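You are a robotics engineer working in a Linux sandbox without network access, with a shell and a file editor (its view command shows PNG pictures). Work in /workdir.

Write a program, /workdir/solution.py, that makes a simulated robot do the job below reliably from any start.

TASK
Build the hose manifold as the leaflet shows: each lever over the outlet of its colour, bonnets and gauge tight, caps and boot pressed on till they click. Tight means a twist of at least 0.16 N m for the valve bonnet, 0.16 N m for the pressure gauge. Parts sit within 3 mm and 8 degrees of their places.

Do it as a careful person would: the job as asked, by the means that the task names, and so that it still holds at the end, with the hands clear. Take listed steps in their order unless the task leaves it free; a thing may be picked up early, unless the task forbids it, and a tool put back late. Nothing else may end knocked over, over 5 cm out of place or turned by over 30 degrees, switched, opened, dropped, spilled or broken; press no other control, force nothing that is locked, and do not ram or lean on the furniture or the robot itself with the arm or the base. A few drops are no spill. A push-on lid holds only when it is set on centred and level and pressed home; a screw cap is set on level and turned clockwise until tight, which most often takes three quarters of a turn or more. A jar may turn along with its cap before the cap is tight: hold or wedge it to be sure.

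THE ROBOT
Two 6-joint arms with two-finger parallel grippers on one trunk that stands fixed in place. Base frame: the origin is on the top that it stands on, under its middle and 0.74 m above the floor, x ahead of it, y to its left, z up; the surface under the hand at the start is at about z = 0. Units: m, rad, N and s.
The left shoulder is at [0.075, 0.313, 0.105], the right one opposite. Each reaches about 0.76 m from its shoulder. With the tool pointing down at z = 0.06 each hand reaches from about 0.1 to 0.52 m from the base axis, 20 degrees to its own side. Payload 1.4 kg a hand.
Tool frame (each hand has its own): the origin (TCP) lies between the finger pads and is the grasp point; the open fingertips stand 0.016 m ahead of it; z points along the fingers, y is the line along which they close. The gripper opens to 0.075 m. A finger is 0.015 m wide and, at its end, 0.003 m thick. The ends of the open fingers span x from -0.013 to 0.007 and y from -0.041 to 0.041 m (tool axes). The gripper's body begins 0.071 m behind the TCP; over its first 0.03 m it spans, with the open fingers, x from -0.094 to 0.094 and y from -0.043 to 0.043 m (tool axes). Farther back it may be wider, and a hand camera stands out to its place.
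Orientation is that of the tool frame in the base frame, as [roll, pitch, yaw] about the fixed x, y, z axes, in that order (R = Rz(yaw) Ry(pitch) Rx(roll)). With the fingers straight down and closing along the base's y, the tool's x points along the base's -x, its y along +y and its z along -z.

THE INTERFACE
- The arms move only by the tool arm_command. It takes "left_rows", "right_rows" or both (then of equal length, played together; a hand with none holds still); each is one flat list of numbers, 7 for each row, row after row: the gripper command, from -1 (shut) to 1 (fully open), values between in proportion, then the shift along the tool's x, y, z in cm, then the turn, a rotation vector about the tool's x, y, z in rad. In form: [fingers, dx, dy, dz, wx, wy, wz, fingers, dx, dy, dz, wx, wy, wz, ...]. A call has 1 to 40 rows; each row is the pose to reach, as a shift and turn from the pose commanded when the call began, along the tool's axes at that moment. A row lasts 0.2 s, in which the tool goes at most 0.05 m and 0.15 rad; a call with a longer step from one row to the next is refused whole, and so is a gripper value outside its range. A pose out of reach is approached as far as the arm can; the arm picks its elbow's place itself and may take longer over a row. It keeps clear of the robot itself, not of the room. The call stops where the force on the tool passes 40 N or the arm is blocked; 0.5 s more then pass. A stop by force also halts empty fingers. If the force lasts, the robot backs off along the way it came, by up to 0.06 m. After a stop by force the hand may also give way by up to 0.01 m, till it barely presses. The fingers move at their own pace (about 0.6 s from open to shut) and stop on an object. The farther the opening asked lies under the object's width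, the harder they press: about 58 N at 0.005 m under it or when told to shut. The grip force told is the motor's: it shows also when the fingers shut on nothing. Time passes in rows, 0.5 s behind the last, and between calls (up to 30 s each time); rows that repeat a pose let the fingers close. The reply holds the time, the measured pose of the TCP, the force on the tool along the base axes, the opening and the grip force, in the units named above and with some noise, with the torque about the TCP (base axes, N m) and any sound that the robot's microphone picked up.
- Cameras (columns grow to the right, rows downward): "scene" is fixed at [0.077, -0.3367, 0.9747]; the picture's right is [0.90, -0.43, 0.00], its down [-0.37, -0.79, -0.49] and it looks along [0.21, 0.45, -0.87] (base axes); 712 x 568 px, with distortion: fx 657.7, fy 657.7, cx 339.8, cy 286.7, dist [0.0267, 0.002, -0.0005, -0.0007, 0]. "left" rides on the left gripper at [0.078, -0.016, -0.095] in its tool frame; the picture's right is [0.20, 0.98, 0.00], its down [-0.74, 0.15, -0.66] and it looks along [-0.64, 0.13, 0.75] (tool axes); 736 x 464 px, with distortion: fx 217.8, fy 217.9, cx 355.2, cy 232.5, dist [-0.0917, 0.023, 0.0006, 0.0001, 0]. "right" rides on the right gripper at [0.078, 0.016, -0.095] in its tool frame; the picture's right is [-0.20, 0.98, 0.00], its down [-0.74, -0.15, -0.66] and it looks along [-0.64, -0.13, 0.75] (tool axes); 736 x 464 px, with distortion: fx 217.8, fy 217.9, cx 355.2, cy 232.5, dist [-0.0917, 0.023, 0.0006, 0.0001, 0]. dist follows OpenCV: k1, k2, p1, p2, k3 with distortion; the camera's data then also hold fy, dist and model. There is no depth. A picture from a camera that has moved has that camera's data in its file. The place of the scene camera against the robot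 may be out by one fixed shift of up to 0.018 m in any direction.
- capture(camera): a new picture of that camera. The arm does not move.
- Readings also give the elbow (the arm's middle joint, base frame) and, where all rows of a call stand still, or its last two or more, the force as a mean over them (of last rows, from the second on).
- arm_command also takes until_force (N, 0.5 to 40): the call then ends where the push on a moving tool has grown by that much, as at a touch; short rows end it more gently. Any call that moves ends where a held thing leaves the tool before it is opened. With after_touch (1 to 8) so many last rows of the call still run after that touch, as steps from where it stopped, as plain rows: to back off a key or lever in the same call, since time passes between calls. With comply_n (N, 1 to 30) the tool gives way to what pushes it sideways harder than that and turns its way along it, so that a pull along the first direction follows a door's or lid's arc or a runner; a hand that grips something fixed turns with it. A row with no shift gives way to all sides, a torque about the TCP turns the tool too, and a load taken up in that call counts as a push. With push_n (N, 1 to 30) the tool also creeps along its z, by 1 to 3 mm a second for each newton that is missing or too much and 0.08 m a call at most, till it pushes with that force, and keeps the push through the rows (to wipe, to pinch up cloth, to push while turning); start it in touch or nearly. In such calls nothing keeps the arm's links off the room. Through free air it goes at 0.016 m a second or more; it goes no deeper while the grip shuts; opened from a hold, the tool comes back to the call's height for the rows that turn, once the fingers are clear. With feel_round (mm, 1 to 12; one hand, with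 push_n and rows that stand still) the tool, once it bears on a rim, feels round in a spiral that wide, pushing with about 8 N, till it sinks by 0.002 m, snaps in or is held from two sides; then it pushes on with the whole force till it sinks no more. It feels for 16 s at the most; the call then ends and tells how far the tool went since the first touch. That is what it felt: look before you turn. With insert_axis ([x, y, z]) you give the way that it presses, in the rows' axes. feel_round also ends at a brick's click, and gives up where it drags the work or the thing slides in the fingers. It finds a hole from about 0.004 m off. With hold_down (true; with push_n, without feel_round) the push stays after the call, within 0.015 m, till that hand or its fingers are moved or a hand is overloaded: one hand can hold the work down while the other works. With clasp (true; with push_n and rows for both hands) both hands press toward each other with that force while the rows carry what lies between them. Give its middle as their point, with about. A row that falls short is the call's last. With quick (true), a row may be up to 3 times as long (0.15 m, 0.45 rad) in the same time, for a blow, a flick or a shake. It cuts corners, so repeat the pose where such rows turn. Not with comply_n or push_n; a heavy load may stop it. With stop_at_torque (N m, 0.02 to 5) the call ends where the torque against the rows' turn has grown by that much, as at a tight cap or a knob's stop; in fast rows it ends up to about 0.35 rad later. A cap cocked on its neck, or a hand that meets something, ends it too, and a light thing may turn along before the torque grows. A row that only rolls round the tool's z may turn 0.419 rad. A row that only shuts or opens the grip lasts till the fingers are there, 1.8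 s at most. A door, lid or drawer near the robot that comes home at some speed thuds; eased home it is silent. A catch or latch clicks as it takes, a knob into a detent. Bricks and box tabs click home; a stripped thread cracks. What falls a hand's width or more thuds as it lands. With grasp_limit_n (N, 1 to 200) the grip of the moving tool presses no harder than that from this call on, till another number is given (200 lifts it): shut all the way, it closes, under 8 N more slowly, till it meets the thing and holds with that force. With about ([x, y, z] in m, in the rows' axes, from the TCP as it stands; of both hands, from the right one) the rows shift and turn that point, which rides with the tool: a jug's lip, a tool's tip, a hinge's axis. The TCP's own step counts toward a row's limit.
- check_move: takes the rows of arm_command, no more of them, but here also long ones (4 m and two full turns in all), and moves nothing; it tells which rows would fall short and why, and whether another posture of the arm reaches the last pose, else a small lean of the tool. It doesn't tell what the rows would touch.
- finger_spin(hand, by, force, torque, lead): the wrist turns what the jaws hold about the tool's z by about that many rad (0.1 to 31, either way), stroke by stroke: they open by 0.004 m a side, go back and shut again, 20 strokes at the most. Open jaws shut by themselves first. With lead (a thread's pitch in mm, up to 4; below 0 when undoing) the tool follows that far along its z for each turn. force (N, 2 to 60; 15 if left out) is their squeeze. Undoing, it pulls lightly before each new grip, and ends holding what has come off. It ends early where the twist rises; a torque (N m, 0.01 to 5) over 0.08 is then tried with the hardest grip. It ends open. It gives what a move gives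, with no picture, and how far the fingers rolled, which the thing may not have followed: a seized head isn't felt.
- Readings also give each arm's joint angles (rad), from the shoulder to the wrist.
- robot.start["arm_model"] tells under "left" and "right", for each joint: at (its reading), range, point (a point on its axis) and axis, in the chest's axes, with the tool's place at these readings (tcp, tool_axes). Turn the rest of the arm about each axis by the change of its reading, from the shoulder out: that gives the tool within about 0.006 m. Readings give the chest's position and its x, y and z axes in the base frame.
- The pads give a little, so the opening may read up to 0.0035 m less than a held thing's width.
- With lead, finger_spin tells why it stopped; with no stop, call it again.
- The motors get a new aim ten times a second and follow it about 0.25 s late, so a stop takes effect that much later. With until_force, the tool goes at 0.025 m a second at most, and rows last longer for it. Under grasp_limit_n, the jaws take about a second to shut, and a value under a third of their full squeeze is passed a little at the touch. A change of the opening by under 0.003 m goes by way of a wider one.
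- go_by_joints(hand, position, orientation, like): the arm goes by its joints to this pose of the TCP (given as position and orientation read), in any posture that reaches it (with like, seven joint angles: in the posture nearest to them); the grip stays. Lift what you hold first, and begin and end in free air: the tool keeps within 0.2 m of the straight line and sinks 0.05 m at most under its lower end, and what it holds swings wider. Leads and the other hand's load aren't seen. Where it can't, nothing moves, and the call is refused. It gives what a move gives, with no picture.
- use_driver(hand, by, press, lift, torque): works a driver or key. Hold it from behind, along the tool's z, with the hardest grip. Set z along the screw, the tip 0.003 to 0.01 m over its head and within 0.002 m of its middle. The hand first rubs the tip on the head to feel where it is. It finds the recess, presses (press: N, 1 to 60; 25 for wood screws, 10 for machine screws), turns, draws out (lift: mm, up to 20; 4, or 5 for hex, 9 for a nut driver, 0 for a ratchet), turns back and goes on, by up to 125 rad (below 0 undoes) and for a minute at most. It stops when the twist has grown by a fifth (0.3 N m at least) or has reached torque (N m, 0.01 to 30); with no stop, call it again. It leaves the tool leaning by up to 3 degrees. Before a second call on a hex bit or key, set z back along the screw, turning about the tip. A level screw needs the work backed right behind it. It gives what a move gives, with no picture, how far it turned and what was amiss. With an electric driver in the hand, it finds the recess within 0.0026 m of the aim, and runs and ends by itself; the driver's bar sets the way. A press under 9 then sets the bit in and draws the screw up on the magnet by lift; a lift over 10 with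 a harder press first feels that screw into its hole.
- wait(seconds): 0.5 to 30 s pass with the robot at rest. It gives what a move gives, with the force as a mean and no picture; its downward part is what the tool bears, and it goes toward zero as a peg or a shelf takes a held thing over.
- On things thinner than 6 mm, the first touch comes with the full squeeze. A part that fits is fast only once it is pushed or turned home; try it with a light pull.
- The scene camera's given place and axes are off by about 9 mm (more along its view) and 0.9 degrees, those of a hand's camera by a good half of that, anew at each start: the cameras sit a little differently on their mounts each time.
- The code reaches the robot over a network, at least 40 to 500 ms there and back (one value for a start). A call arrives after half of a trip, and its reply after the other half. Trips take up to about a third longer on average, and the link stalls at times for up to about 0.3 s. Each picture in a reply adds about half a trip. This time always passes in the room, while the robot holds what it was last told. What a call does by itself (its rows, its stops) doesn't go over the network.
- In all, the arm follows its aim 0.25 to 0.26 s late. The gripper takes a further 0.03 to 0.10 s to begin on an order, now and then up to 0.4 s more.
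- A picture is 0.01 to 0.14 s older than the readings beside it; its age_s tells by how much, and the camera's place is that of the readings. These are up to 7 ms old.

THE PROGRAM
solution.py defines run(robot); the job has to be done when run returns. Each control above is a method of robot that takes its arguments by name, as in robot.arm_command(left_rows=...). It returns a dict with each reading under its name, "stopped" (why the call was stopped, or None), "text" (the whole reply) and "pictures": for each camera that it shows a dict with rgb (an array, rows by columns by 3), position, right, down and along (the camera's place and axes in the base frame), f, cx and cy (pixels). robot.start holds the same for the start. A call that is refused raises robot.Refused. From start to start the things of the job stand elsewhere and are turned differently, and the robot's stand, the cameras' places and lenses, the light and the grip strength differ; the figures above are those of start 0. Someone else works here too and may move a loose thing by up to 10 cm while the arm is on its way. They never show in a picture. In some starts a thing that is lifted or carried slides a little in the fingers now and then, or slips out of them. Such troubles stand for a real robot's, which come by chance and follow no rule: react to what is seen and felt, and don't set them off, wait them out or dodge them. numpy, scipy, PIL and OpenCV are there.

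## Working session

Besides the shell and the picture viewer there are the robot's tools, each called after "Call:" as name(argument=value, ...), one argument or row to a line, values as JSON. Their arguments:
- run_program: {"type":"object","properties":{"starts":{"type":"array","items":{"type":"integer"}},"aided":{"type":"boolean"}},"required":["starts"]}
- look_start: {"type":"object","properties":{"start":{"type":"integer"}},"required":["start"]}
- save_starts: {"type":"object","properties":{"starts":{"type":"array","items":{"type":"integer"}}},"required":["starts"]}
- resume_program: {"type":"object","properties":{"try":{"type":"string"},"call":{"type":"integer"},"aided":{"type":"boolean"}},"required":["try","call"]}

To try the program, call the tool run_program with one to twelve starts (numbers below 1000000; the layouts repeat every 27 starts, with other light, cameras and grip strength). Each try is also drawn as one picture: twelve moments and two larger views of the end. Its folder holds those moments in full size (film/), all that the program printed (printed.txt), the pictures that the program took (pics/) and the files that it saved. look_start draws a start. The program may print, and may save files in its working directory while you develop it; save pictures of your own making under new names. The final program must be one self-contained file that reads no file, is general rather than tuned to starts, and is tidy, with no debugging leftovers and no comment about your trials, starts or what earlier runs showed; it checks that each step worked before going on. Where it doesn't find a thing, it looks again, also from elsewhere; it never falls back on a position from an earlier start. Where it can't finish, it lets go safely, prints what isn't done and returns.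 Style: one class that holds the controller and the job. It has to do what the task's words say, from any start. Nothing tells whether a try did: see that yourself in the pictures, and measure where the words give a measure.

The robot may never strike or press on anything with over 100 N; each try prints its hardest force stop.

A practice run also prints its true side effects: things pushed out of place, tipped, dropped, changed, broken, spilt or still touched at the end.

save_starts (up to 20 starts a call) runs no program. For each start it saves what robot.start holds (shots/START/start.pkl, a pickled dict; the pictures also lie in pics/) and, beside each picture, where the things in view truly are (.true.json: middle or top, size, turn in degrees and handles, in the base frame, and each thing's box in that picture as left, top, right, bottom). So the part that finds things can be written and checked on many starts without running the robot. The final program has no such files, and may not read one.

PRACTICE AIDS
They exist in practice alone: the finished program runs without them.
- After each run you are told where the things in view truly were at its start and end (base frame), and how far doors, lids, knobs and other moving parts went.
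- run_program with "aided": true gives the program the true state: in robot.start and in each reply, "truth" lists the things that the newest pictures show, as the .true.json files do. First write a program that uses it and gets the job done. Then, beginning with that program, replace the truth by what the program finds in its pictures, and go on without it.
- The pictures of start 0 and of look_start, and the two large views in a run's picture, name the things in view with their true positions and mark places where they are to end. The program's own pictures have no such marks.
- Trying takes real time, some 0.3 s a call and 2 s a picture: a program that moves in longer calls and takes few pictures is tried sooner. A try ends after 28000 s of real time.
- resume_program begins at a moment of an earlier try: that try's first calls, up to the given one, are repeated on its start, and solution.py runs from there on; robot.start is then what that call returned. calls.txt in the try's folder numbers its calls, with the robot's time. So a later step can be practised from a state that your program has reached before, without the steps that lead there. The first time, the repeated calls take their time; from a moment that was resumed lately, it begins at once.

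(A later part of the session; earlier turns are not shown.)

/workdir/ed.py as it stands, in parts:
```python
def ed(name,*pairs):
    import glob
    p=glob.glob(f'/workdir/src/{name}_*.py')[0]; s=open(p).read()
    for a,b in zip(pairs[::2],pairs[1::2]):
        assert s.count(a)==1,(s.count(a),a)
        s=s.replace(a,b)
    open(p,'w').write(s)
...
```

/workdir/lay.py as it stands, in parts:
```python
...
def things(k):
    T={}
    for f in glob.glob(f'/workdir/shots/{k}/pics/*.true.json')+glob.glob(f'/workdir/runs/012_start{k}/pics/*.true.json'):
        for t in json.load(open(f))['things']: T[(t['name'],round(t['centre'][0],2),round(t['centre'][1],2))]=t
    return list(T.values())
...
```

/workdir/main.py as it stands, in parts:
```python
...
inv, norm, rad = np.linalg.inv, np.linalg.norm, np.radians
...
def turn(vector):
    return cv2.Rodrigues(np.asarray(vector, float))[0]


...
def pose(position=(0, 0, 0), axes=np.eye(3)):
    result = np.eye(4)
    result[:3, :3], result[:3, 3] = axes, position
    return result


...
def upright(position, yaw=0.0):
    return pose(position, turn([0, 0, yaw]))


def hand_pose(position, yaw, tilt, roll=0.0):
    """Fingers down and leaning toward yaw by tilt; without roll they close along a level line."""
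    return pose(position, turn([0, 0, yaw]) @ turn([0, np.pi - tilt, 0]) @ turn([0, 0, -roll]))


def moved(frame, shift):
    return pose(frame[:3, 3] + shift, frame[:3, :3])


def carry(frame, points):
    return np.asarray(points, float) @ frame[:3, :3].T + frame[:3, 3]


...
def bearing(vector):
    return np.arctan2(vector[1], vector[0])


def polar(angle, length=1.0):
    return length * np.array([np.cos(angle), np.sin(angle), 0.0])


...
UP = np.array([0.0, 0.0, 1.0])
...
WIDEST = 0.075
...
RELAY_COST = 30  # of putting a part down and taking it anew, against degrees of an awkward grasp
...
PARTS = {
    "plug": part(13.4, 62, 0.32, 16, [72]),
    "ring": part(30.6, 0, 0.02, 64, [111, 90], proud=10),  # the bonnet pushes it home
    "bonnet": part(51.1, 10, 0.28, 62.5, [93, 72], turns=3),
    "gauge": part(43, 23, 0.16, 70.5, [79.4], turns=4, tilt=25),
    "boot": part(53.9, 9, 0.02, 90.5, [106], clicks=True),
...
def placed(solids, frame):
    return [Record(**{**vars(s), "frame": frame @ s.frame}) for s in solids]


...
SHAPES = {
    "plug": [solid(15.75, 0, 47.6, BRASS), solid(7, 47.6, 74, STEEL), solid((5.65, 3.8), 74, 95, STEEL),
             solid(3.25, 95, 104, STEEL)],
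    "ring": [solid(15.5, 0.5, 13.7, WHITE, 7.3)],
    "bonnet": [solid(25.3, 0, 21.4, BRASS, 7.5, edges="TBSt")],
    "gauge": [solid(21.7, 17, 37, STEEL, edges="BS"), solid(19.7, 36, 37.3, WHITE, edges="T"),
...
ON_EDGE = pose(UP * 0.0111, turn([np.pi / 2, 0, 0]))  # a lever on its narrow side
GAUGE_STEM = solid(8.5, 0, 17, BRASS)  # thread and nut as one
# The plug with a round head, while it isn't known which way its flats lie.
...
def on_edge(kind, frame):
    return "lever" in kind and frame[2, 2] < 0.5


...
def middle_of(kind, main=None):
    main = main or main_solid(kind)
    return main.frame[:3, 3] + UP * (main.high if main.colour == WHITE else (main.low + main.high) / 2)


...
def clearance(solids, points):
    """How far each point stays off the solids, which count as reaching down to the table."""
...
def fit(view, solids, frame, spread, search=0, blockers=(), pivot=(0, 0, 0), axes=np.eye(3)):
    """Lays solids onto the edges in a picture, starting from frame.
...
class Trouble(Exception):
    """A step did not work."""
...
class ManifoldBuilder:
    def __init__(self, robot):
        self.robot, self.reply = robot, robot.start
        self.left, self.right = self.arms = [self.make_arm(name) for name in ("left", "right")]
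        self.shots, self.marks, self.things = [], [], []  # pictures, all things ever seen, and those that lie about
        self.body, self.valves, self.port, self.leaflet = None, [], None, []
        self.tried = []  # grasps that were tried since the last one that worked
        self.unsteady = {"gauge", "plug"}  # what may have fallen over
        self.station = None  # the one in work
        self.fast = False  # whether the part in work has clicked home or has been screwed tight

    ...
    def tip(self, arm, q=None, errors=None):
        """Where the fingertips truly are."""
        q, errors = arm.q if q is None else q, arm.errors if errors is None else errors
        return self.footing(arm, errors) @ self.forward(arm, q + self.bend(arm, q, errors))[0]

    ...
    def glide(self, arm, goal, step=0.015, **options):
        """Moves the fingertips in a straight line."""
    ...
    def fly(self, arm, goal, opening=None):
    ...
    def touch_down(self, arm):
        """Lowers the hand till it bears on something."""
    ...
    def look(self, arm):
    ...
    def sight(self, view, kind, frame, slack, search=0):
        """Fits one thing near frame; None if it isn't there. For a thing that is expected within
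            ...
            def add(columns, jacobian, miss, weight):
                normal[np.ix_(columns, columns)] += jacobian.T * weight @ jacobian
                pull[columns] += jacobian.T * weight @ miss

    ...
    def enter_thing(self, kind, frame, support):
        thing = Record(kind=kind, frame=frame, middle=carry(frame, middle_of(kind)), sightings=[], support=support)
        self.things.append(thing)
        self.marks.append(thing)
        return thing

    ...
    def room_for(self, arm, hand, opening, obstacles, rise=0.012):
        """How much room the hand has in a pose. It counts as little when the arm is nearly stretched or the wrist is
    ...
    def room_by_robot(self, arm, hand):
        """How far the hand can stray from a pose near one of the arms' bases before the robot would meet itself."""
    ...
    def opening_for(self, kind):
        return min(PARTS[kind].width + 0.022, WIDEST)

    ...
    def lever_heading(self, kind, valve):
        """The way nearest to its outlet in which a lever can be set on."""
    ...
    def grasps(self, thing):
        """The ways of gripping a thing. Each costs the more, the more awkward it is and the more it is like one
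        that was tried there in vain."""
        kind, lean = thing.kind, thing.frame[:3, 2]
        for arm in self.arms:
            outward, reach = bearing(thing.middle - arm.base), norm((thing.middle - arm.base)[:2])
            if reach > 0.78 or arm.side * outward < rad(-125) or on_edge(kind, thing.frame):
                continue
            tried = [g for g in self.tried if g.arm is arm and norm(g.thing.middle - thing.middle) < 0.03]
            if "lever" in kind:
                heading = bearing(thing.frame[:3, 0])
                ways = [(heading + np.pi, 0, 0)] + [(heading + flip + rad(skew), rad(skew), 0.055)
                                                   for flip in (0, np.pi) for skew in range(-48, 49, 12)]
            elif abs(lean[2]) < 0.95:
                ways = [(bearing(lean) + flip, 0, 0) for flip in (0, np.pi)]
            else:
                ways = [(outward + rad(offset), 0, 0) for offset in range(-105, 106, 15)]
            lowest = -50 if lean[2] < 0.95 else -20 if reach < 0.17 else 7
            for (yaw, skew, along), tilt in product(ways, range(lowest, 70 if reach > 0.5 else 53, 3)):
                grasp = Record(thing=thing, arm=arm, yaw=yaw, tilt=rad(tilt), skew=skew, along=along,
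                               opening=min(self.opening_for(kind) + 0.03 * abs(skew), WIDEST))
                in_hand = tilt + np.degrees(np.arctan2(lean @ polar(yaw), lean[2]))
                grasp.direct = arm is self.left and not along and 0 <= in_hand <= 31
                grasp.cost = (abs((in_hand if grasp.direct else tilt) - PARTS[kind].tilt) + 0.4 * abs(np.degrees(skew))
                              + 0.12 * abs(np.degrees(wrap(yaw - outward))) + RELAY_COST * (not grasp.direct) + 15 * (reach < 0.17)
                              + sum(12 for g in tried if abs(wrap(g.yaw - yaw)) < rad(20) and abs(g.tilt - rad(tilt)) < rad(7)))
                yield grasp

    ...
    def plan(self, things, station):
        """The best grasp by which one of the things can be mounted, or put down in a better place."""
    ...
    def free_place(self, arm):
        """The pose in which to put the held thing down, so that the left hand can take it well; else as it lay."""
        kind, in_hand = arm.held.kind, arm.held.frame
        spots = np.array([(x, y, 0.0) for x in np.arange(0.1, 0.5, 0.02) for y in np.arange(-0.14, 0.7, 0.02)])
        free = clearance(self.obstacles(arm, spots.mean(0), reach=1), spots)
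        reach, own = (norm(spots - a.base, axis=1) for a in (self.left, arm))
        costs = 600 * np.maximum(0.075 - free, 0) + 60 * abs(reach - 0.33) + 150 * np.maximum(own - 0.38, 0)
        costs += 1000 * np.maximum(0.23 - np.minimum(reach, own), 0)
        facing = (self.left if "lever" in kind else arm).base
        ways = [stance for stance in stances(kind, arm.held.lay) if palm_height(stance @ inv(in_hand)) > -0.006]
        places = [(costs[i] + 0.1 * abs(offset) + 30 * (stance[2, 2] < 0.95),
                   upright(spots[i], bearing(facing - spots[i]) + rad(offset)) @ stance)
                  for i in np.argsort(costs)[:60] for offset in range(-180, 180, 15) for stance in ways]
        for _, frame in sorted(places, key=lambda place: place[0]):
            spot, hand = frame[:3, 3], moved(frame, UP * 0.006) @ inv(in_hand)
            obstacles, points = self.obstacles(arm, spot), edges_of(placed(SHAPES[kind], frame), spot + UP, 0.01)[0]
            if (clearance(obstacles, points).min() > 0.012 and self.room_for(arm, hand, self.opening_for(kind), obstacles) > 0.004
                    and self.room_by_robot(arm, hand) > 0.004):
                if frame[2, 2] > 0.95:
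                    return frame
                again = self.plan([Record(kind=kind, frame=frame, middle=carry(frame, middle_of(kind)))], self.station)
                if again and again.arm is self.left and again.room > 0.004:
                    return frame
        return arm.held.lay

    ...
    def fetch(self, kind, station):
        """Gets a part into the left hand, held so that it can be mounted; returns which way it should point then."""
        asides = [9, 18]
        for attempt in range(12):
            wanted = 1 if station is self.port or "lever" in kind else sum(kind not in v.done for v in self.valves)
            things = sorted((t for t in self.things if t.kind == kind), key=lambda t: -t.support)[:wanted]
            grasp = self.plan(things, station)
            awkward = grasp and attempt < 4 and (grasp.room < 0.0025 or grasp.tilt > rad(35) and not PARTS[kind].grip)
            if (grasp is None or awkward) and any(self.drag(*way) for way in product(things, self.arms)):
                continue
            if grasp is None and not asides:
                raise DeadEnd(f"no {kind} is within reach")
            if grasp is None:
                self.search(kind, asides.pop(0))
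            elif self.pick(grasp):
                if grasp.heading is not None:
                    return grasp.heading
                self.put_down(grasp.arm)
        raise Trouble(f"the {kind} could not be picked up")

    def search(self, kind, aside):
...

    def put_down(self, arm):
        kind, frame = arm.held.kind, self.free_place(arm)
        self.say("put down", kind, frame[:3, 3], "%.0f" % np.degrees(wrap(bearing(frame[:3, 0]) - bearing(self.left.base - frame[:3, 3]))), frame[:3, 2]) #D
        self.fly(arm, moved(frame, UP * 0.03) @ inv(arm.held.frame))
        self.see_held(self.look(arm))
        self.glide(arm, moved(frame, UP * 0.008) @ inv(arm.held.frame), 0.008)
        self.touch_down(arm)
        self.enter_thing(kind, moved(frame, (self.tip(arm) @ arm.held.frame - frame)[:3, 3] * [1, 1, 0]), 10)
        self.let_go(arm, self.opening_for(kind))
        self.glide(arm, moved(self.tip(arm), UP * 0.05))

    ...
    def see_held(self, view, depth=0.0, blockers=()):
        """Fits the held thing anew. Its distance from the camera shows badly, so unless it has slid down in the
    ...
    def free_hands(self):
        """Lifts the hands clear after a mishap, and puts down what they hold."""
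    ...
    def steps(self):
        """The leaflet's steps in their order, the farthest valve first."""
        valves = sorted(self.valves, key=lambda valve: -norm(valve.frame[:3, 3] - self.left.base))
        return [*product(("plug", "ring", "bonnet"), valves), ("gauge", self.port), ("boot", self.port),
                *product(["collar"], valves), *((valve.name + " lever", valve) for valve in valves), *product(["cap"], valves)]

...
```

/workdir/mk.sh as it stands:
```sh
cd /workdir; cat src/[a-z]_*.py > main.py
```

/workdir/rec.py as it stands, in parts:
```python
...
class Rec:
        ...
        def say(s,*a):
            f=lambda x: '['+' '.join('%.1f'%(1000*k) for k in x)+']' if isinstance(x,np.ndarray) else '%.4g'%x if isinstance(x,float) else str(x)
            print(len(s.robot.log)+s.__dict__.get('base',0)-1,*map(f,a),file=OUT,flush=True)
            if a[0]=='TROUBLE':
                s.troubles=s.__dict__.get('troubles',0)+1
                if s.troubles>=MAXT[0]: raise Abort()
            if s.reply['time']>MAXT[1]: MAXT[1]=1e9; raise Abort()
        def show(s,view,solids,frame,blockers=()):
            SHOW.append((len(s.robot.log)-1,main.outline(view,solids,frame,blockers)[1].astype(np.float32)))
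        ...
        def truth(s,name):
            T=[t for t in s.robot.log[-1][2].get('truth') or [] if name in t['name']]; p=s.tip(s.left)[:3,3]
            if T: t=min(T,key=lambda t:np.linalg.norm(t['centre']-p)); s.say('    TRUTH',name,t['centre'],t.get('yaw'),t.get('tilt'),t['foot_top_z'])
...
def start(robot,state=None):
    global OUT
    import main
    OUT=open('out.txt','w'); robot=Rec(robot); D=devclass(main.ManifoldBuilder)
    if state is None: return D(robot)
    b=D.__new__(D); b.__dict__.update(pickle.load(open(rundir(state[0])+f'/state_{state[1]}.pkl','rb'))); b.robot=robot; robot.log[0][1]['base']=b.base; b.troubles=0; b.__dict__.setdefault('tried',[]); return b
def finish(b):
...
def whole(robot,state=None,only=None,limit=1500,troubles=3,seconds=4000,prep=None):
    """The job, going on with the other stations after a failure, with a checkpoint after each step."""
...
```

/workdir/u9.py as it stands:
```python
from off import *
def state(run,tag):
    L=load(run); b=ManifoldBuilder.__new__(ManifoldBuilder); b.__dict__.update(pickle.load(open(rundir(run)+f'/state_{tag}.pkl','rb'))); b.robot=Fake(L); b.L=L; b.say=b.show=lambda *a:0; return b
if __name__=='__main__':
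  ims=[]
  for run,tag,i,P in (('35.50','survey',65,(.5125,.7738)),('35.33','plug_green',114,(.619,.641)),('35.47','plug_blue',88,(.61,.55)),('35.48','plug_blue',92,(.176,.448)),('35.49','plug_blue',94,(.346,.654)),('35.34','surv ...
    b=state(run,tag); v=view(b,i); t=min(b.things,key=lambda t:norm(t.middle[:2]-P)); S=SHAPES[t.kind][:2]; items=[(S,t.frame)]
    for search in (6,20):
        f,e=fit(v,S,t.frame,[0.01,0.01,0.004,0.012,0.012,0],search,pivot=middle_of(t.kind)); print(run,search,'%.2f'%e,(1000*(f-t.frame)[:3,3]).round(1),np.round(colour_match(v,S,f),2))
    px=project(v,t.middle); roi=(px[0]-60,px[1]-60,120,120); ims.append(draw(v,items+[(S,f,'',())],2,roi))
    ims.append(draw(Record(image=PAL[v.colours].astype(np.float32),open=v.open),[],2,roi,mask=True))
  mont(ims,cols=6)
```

```bash
cd /workdir; cp -r src old/src_041; cat ed.py; cat > x3.py <<'E'
from ed import *
ed('b','''GAUGE_STEM = solid''','''# A lever that has lain upside down, as it leans on its handle's end, about to fall flat the right way up.
TOPPLING = pose((0.0876, 0, 0), turn([0, rad(74), 0])) @ pose((-0.0876, 0, 0.015), turn([np.pi, 0, 0]))
GAUGE_STEM = solid''')
ed('c','''        self.station = None  #''','''        self.inverted = set()  # levers that lie upside down
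        self.station = None  #''')
ed('e','''            lowest = -50 if lean[2] < 0.95 else -20 if reach < 0.17 else 7
''','''            lowest = -50 if lean[2] < 0.95 else -32 if inverted else -20 if reach < 0.17 else 7
''','''        kind, lean = thing.kind, thing.frame[:3, 2]
''','''        kind, lean, inverted = thing.kind, thing.frame[:3, 2], thing.kind in self.inverted
''','''                grasp.direct = arm is self.left and not along and 0 <= in_hand <= 31
                grasp.cost = (abs((in_hand if grasp.direct else tilt) - PARTS[kind].tilt) + 0.4 * abs(np.degrees(skew))
''','''                grasp.direct = arm is self.left and not along and 0 <= in_hand <= 31 and not inverted
                grasp.turns_over = arm is self.left and not along and tilt < -27 and inverted
                best_tilt = -32 if grasp.turns_over else PARTS[kind].tilt
                grasp.cost = (abs((in_hand if grasp.direct else tilt) - best_tilt) + 0.4 * abs(np.degrees(skew))
                              + RELAY_COST * (inverted and not grasp.turns_over)
''','''        facing = (self.left if "lever" in kind else arm).base
''','''        facing, inverted = (self.left if "lever" in kind else arm).base, kind in self.inverted
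''','''(costs[i] + 0.1 * abs(offset) + 30''','''(costs[i] + 0.1 * abs(abs(offset) - 90 * inverted) + 30''',
'''                if frame[2, 2] > 0.95:
                    return frame
''','''                if frame[2, 2] > 0.95 and not inverted:
                    return frame
''','''again.arm is self.left and again.room > 0.004:''','''again.arm is self.left and again.room > 0.004 and again.turns_over == inverted:''',
'''        for attempt in range(12):
            wanted''','''        for attempt in range(14):
            wanted''',
'''            grasp = self.plan(things, station)
            awkward''','''            if "lever" in kind and kind in self.unsteady and things:
                self.tell_side(things[0])
            grasp = self.plan(things, station)
            awkward''',
'''                self.put_down(grasp.arm)
        raise Trouble(f"the {kind} could not be picked up")
''','''                (self.turn_over if grasp.turns_over else self.put_down)(grasp.arm)
        raise Trouble(f"the {kind} could not be picked up")

    def tell_side(self, thing):
        """Finds out which way up a lever lies, by looking across it from both sides: the face of its hub lies 6 mm
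        over the middle of its handle, and the underside 8 mm."""
        (hub, neck, handle), arm, steps = SHAPES[thing.kind], self.left, []
        self.inverted.discard(thing.kind)
        place, obstacles = carry(thing.frame, (0.035, 0, 0.05)), self.obstacles(arm, thing.middle)
        for side in () if on_edge(thing.kind, thing.frame) else (1, -1):
            hands = (hand_pose(place, bearing(side * thing.frame[:3, 1]) + rad(skew), rad(tilt))
                     for tilt in (30, 20) for skew in (0, 15, -15, 30, -30))
            hand = next((hand for hand in hands if self.room_for(arm, hand, WIDEST, obstacles) > 0.005
                         and self.room_by_robot(arm, hand) > 0.004), None)
            if hand is not None:
                self.fly(arm, hand, WIDEST)
                view = self.look(arm)
                sighting = self.sight(view, thing.kind, thing.frame, 0.004, 25)
                self.say("   side view", bool(sighting)) #D
                if sighting:
                    by_handle, one = fit(view, [handle], sighting.frame, [0.002, 0.002, 0, 0, 0, 0.05], 0,
                                         placed([hub], sighting.frame), middle_of(thing.kind))
                    by_hub, other = fit(view, [hub], by_handle, [0.002, 0.002, 0, 0, 0, 0], 3, placed([neck, handle], by_handle))
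                    ray = carry(inv(by_handle), view.pose[:3, 3]) - UP * hub.high
                    step = hub.high - (handle.low + handle.high) / 2 - (inv(by_handle) @ by_hub)[1, 3] * ray[2] / ray[1]
                    steps += [step] * int(min(one, other) > 0.4)
                    self.say("   STEP %.2f" % (1000 * step), "%.2f %.2f" % (one, other), ray) #D
                    self.show(view, [handle], by_handle) #D
                    self.show(view, [hub], by_hub) #D
                    self.truth("lever") #D
        if steps:
            self.unsteady.remove(thing.kind)
            if np.mean(steps) > 0.007:
                self.inverted.add(thing.kind)
''','''    def put_down(self, arm):
        kind, frame = arm.held.kind, self.free_place(arm)
''','''    def turn_over(self, arm):
        """Stands the held lever on its handle's end and lets it tip onto its other side, toward the hand."""
        kind, lane = arm.held.kind, [(x, 0, 0.07 * (x < -0.04)) for x in np.arange(-0.25, 0.12, 0.02)]

        def merit(flat):
            obstacles = self.obstacles(arm, flat[:3, 3], reach=0.3)
            room = self.room_for(arm, flat @ TOPPLING @ inv(arm.held.frame), self.opening_for(kind), obstacles)
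            return min(room, 0.2 * clearance(obstacles, carry(flat, lane)).min())

        flat = max((upright(arm.base + polar(heading, reach), heading)
                    for heading in rad(np.arange(-60, 61, 4)) for reach in (0.35, 0.38, 0.41, 0.44)), key=merit)
        self.say("turn over", flat[:3, 3], "%.1f" % (1000 * merit(flat))) #D
        if merit(flat) < 0.003:
            raise Trouble(f"there is no room to turn the {kind} over")
        self.glide(arm, moved(self.tip(arm), UP * 0.19))
        self.put_down(arm, flat, TOPPLING)
        self.unsteady.add(kind)

    def put_down(self, arm, frame=None, lean=np.eye(4)):
        """Puts the held thing down so that it comes to rest at frame; lean is its pose from there as it is let go."""
        kind, frame = arm.held.kind, self.free_place(arm) if frame is None else frame
        stance = frame @ lean
''','''        self.fly(arm, moved(frame, UP * 0.03) @ inv(arm.held.frame))
        self.see_held(self.look(arm))
        self.glide(arm, moved(frame, UP * 0.008) @ inv(arm.held.frame), 0.008)
        self.touch_down(arm)
        self.enter_thing(kind, moved(frame, (self.tip(arm) @ arm.held.frame - frame)[:3, 3] * [1, 1, 0]), 10)
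''','''        self.fly(arm, moved(stance, UP * 0.03) @ inv(arm.held.frame))
        self.see_held(self.look(arm))
        self.glide(arm, moved(stance, UP * 0.008) @ inv(arm.held.frame), 0.008)
        self.touch_down(arm)
        self.truth(kind.split()[-1]) #D
        self.enter_thing(kind, moved(frame, (self.tip(arm) @ arm.held.frame - stance)[:3, 3] * [1, 1, 0]), 10)
''')
E
python3 x3.py; sh mk.sh; cat >> rec.py <<'E'
def flipping(robot,count=2,**kw):
    """turns levers upside down on purpose, then fetches them"""
    import main
    B=main.ManifoldBuilder; steps,tell=B.steps,B.tell_side; forced=set()
    B.steps=lambda b:[(k,s) for k,s in steps(b) if 'lever' in k][:count]
    def told(b,t):
        tell(b,t)
        if t.kind not in forced and t.kind not in b.unsteady: forced.add(t.kind); b.inverted.add(t.kind); b.say('   forced')
    B.tell_side=told
    def inst(b,kind,st):
        b.station=st; b.unsteady.add(kind); st.heading=b.lever_heading(kind,st)
        for _ in range(2):
            try: b.fetch(kind,st); b.put_down(b.left); return
            except (main.Trouble,robot.Refused) as e: b.say('TROUBLE',e); b.free_hands()
    B.install=inst; whole(robot,**kw)
E
sed -i "s/b.__dict__.setdefault('tried',\[\]);/b.__dict__.setdefault('tried',[]); b.__dict__.setdefault('inverted',set());/" rec.py
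sed -i "s/b.robot=Fake(L); b.L=L; b.say=b.show=lambda \*a:0; return b/b.robot=Fake(L); b.L=L; b.say=b.show=lambda *a:0; b.__dict__.setdefault('inverted',set()); return b/" u9.py
cat u1.py
```

```text
def ed(name,*pairs):
    import glob
    p=glob.glob(f'/workdir/src/{name}_*.py')[0]; s=open(p).read()
    for a,b in zip(pairs[::2],pairs[1::2]):
        assert s.count(a)==1,(s.count(a),a)
        s=s.replace(a,b)
    open(p,'w').write(s)
def cut(name,first,last,new):
    """replace from the start of first up to (not including) last"""
    import glob
    p=glob.glob(f'/workdir/src/{name}_*.py')[0]; s=open(p).read()
    assert s.count(first)==1,(s.count(first),first)
    i=s.index(first); j=len(s) if last is None else s.index(last,i+1)
    open(p,'w').write(s[:i]+new+s[j:])
"""offline dry plan of the whole job"""
from t7 import *
def dry(k):
    b=loaded(k); b.room_by_robot=lambda a,h: 1; b.tried=[]; out=[]; tl=[]; t0=time.time(); tmax=0
    for kind,st in b.steps():
        t=time.time(); b.station=st
        try:
            if 'lever' in kind:
                st.heading=b.lever_heading(kind,st); d=np.degrees(wrap(st.heading-bearing(-b.body[:3,0])))
                if abs(d)>1: out.append('%s:h%.0f'%(kind[:4],d))
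            for n in range(4):
                wanted = 1 if st is b.port or "lever" in kind else sum(kind not in v.done for v in b.valves)
                things = sorted((t for t in b.things if t.kind == kind), key=lambda t: -t.support)[:wanted]
                g=b.plan(things,st)
                if g is None: out.append('%s:NONE(%d/%d)'%(kind[:4],len(things),wanted)); break
                b.things=without(b.things,g.thing); hand,inh=b.grasp_poses(g,g.thing.frame)
                note=''
                if g.room<0.005: note+='r%.1f'%(g.room*1000)
                if g.heading is not None:
                    mr=b.mounting_heading(kind,inh,st)[1]
                    if mr<0.008: note+='m%.1f'%(mr*1000)
                    tl.append(np.degrees(g.tilt))
                    if note: out.append('%s:%s'%(kind[:4],note))
                    break
                out.append('%s:%s%s%s'%(kind[:4],g.arm.name[0].upper(),'%.0f'%np.degrees(g.tilt) if g.tilt>rad(31) or g.tilt<0 else '',note))
                g.arm.held=Record(kind=kind,frame=inh,width=0,lay=g.thing.frame)
                try: f=b.free_place(g.arm)
                finally: g.arm.held=None
                b.enter_thing(kind,f,10)
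            else: out.append(kind+':LOOP')
        except (Trouble,DeadEnd) as e: out.append('!!%s'%e)
        st.solids=st.solids+placed(shape_of(kind),upright(UP*PARTS[kind].home,np.pi)); st.done.append(kind); tmax=max(tmax,time.time()-t)
    print(k,'%.0fs/%.0f'%(time.time()-t0,tmax),'t%.0f'%np.mean(tl),' '.join(out),flush=True)
if __name__=='__main__':
    for k in map(int,sys.argv[1:]): dry(k)
```

```bash
cd /workdir; cat > solution.py <<'E'
import sys; sys.path.insert(0,'/workdir')
from main import *
import rec
def run(robot): rec.flipping(robot, count=2, troubles=4, seconds=1500, limit=900)
E
python3 -c "import main"
```

```text
(no output)
```

Call:
run_program(
  starts=[5,7,12,20],
  aided=true,
)

```text
start 5: the program ran to its end; ended at 973 s after 401 calls; force stops 0; side effects: none; picture: runs/042_start5/film.png
truly, at the start (base frame, m): manifold body middle [0.43, 0.206, 0.04], turned -90.0 degrees; valve plug middle [0.529, 0.446, 0.052], turned -98.0 degrees; gland ring middle [0.361, 0.394, 0.007], turned 14.0 degrees; spacer collar middle [0.298, 0.047, 0.005], turned -19.0 degrees; valve lever middle [0.165, -0.084, 0.008], turned 5.0 degrees; valve plug middle [0.434, 0.394, 0.052], turned 21.0 degrees; gland ring middle [0.313, 0.492, 0.007], turned -6.0 degrees; spacer collar middle [0.29, -0.32, 0.005], turned -179.0 degrees; valve lever middle [0.482, -0.177, 0.008], turned 118.0 degrees; valve plug middle [0.49, 0.383, 0.052], turned -100.0 degrees; gland ring middle [0.539, 0.603, 0.007], turned 68.0 degrees; spacer collar middle [0.571, 0.076, 0.005], turned 35.0 degrees; valve lever middle [0.439, -0.057, 0.008], turned -20.0 degrees; valve bonnet middle [0.258, 0.39, 0.011], turned 127.0 degrees; stem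 cap middle [0.329, -0.041, 0.007], turned 130.0 degrees; valve bonnet middle [0.444, 0.598, 0.011], turned -94.0 degrees
truly, at the end (base frame, m): manifold body middle [0.43, 0.206, 0.04], turned -90.0 degrees; valve plug middle [0.529, 0.446, 0.052], turned -98.0 degrees; gland ring middle [0.361, 0.394, 0.007], turned 14.0 degrees; spacer collar middle [0.298, 0.047, 0.005], turned -19.0 degrees; valve lever middle [0.165, -0.084, 0.008], turned 5.0 degrees; valve plug middle [0.434, 0.394, 0.052], turned 21.0 degrees; gland ring middle [0.313, 0.492, 0.007], turned -6.0 degrees; spacer collar middle [0.29, -0.32, 0.005], turned -179.0 degrees; valve lever middle [0.212, 0.586, 0.008], turned -29.0 degrees; valve plug middle [0.49, 0.383, 0.052], turned -100.0 degrees; gland ring middle [0.539, 0.603, 0.007], turned 68.0 degrees; spacer collar middle [0.571, 0.076, 0.005], turned 35.0 degrees; valve lever middle [0.124, 0.581, 0.008], turned -14.0 degrees; valve bonnet middle [0.258, 0.39, 0.011], turned 127.0 degrees; stem cap middle [0.329, -0.041, 0.007], turned 130.0 degrees; valve bonnet middle [0.444, 0.598, 0.011], turned -94.0 degrees

start 7: the program ran to its end; ended at 768 s after 375 calls; force stops 0; side effects: none; picture: runs/042_start7/film.png
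truly, at the start (base frame, m): manifold body middle [0.462, 0.313, 0.04], turned -87.0 degrees; valve plug middle [0.152, 0.332, 0.052], turned 139.0 degrees; gland ring middle [0.259, 0.173, 0.007], turned -87.0 degrees; spacer collar middle [0.32, 0.001, 0.005], turned 59.0 degrees; valve lever middle [0.375, 0.114, 0.008], turned 131.0 degrees; valve plug middle [0.359, 0.55, 0.052], turned 94.0 degrees; gland ring middle [0.534, 0.495, 0.007], turned -47.0 degrees; spacer collar middle [0.642, -0.021, 0.005], turned -151.0 degrees; valve lever middle [0.467, -0.093, 0.008], turned -94.0 degrees; valve plug middle [0.379, 0.485, 0.052], turned 140.0 degrees; gland ring middle [0.557, 0.752, 0.007], turned 110.0 degrees; spacer collar middle [0.626, -0.096, 0.005], turned -46.0 degrees; valve lever middle [0.483, 0.013, 0.008], turned 167.0 degrees; valve bonnet middle [0.338, 0.653, 0.011], turned -2.0 degrees; stem cap middle [0.373, -0.135, 0.007], turned 35.0 degrees; valve bonnet middle [0.702, 0.659, 0.011], turned 159.0 degrees
truly, at the end (base frame, m): manifold body middle [0.462, 0.313, 0.04], turned -87.0 degrees; valve plug middle [0.152, 0.332, 0.052], turned 139.0 degrees; gland ring middle [0.259, 0.173, 0.007], turned -87.0 degrees; spacer collar middle [0.32, 0.001, 0.005], turned 59.0 degrees; valve lever middle [0.127, -0.001, 0.008], turned -167.0 degrees; valve plug middle [0.359, 0.55, 0.052], turned 94.0 degrees; gland ring middle [0.534, 0.495, 0.007], turned -47.0 degrees; spacer collar middle [0.642, -0.021, 0.005], turned -151.0 degrees; valve lever middle [0.467, -0.093, 0.008], turned -94.0 degrees; valve plug middle [0.379, 0.485, 0.052], turned 140.0 degrees; gland ring middle [0.557, 0.752, 0.007], turned 110.0 degrees; spacer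 collar middle [0.626, -0.096, 0.005], turned -46.0 degrees; valve lever middle [0.12, 0.583, 0.008], turned -13.0 degrees; valve bonnet middle [0.338, 0.653, 0.011], turned -2.0 degrees; stem cap middle [0.373, -0.135, 0.007], turned 35.0 degrees; valve bonnet middle [0.702, 0.659, 0.011], turned 159.0 degrees

start 12: the program ran to its end; ended at 986 s after 471 calls; force stops 0; side effects: none; picture: runs/042_start12/film.png
truly, at the start (base frame, m): manifold body middle [0.384, 0.28, 0.04], turned -93.0 degrees; valve plug middle [0.125, 0.17, 0.052], turned -167.0 degrees; gland ring middle [0.513, 0.594, 0.007], turned 158.0 degrees; spacer collar middle [0.228, -0.184, 0.005], turned -91.0 degrees; valve lever middle [0.054, 0.134, 0.008], turned -179.0 degrees; valve plug middle [0.538, 0.675, 0.052], turned -103.0 degrees; gland ring middle [0.121, 0.5, 0.007], turned -172.0 degrees; spacer collar middle [0.501, -0.089, 0.005], turned 177.0 degrees; valve lever middle [0.491, -0.015, 0.008], turned -52.0 degrees; valve plug middle [0.465, 0.526, 0.052], turned 37.0 degrees; gland ring middle [0.218, 0.399, 0.007], turned -35.0 degrees; spacer collar middle [0.46, 0.057, 0.005], turned -75.0 degrees; valve lever middle [0.45, -0.187, 0.008], turned -93.0 degrees; valve bonnet middle [0.36, 0.627, 0.011], turned 45.0 degrees; stem cap middle [0.333, -0.046, 0.007], turned -150.0 degrees; valve bonnet middle [0.312, 0.495, 0.011], turned -168.0 degrees
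truly, at the end (base frame, m): manifold body middle [0.384, 0.28, 0.04], turned -93.0 degrees; valve plug middle [0.125, 0.17, 0.052], turned -167.0 degrees; gland ring middle [0.513, 0.594, 0.007], turned 158.0 degrees; spacer collar middle [0.228, -0.184, 0.005], turned -91.0 degrees; valve lever middle [0.24, 0.073, 0.008], turned -143.0 degrees; valve plug middle [0.538, 0.675, 0.052], turned -103.0 degrees; gland ring middle [0.121, 0.5, 0.007], turned -172.0 degrees; spacer collar middle [0.501, -0.089, 0.005], turned 177.0 degrees; valve lever middle [0.491, -0.015, 0.008], turned -52.0 degrees; valve plug middle [0.465, 0.526, 0.052], turned 37.0 degrees; gland ring middle [0.218, 0.399, 0.007], turned -35.0 degrees; spacer collar middle [0.46, 0.057, 0.005], turned -75.0 degrees; valve lever middle [0.132, 0.586, 0.008], turned -14.0 degrees; valve bonnet middle [0.36, 0.627, 0.011], turned 45.0 degrees; stem cap middle [0.333, -0.046, 0.007], turned -150.0 degrees; valve bonnet middle [0.312, 0.495, 0.011], turned -168.0 degrees

start 20: the program ran to its end; ended at 729 s after 364 calls; force stops 0; side effects: none; picture: runs/042_start20/film.png
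truly, at the start (base frame, m): manifold body middle [0.383, 0.264, 0.04], turned -96.0 degrees; valve plug middle [0.314, 0.516, 0.052], turned -104.0 degrees; gland ring middle [0.585, 0.602, 0.007], turned -30.0 degrees; spacer collar middle [0.021, 0.074, 0.005], turned 96.0 degrees; valve lever middle [0.426, -0.02, 0.008], turned 15.0 degrees; valve plug middle [0.529, 0.467, 0.052], turned 16.0 degrees; gland ring middle [0.428, 0.437, 0.007], turned 68.0 degrees; spacer collar middle [0.309, 0.033, 0.005], turned -164.0 degrees; valve lever middle [0.434, -0.157, 0.008], turned 169.0 degrees; valve plug middle [0.09, 0.533, 0.052], turned 110.0 degrees; gland ring middle [0.615, 0.546, 0.007], turned 82.0 degrees; spacer collar middle [0.496, 0.056, 0.005], turned -113.0 degrees; valve lever middle [0.519, -0.101, 0.008], turned 132.0 degrees; valve bonnet middle [0.23, 0.597, 0.011], turned -81.0 degrees; stem cap middle [0.227, 0.012, 0.007], turned -135.0 degrees; valve bonnet middle [0.396, 0.548, 0.011], turned 64.0 degrees
truly, at the end (base frame, m): manifold body middle [0.383, 0.264, 0.04], turned -96.0 degrees; valve plug middle [0.314, 0.516, 0.052], turned -104.0 degrees; gland ring middle [0.585, 0.602, 0.007], turned -30.0 degrees; spacer collar middle [0.021, 0.074, 0.005], turned 96.0 degrees; valve lever middle [0.14, 0.022, 0.008], turned -167.0 degrees; valve plug middle [0.529, 0.467, 0.052], turned 16.0 degrees; gland ring middle [0.428, 0.437, 0.007], turned 68.0 degrees; spacer collar middle [0.309, 0.033, 0.005], turned -164.0 degrees; valve lever middle [0.434, -0.157, 0.008], turned 169.0 degrees; valve plug middle [0.09, 0.533, 0.052], turned 110.0 degrees; gland ring middle [0.615, 0.546, 0.007], turned 82.0 degrees; spacer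 collar middle [0.496, 0.056, 0.005], turned -113.0 degrees; valve lever middle [0.108, 0.622, 0.008], turned 173.0 degrees; valve bonnet middle [0.233, 0.593, 0.011], turned -77.0 degrees; stem cap middle [0.227, 0.012, 0.007], turned -135.0 degrees; valve bonnet middle [0.396, 0.548, 0.011], turned 64.0 degrees
```

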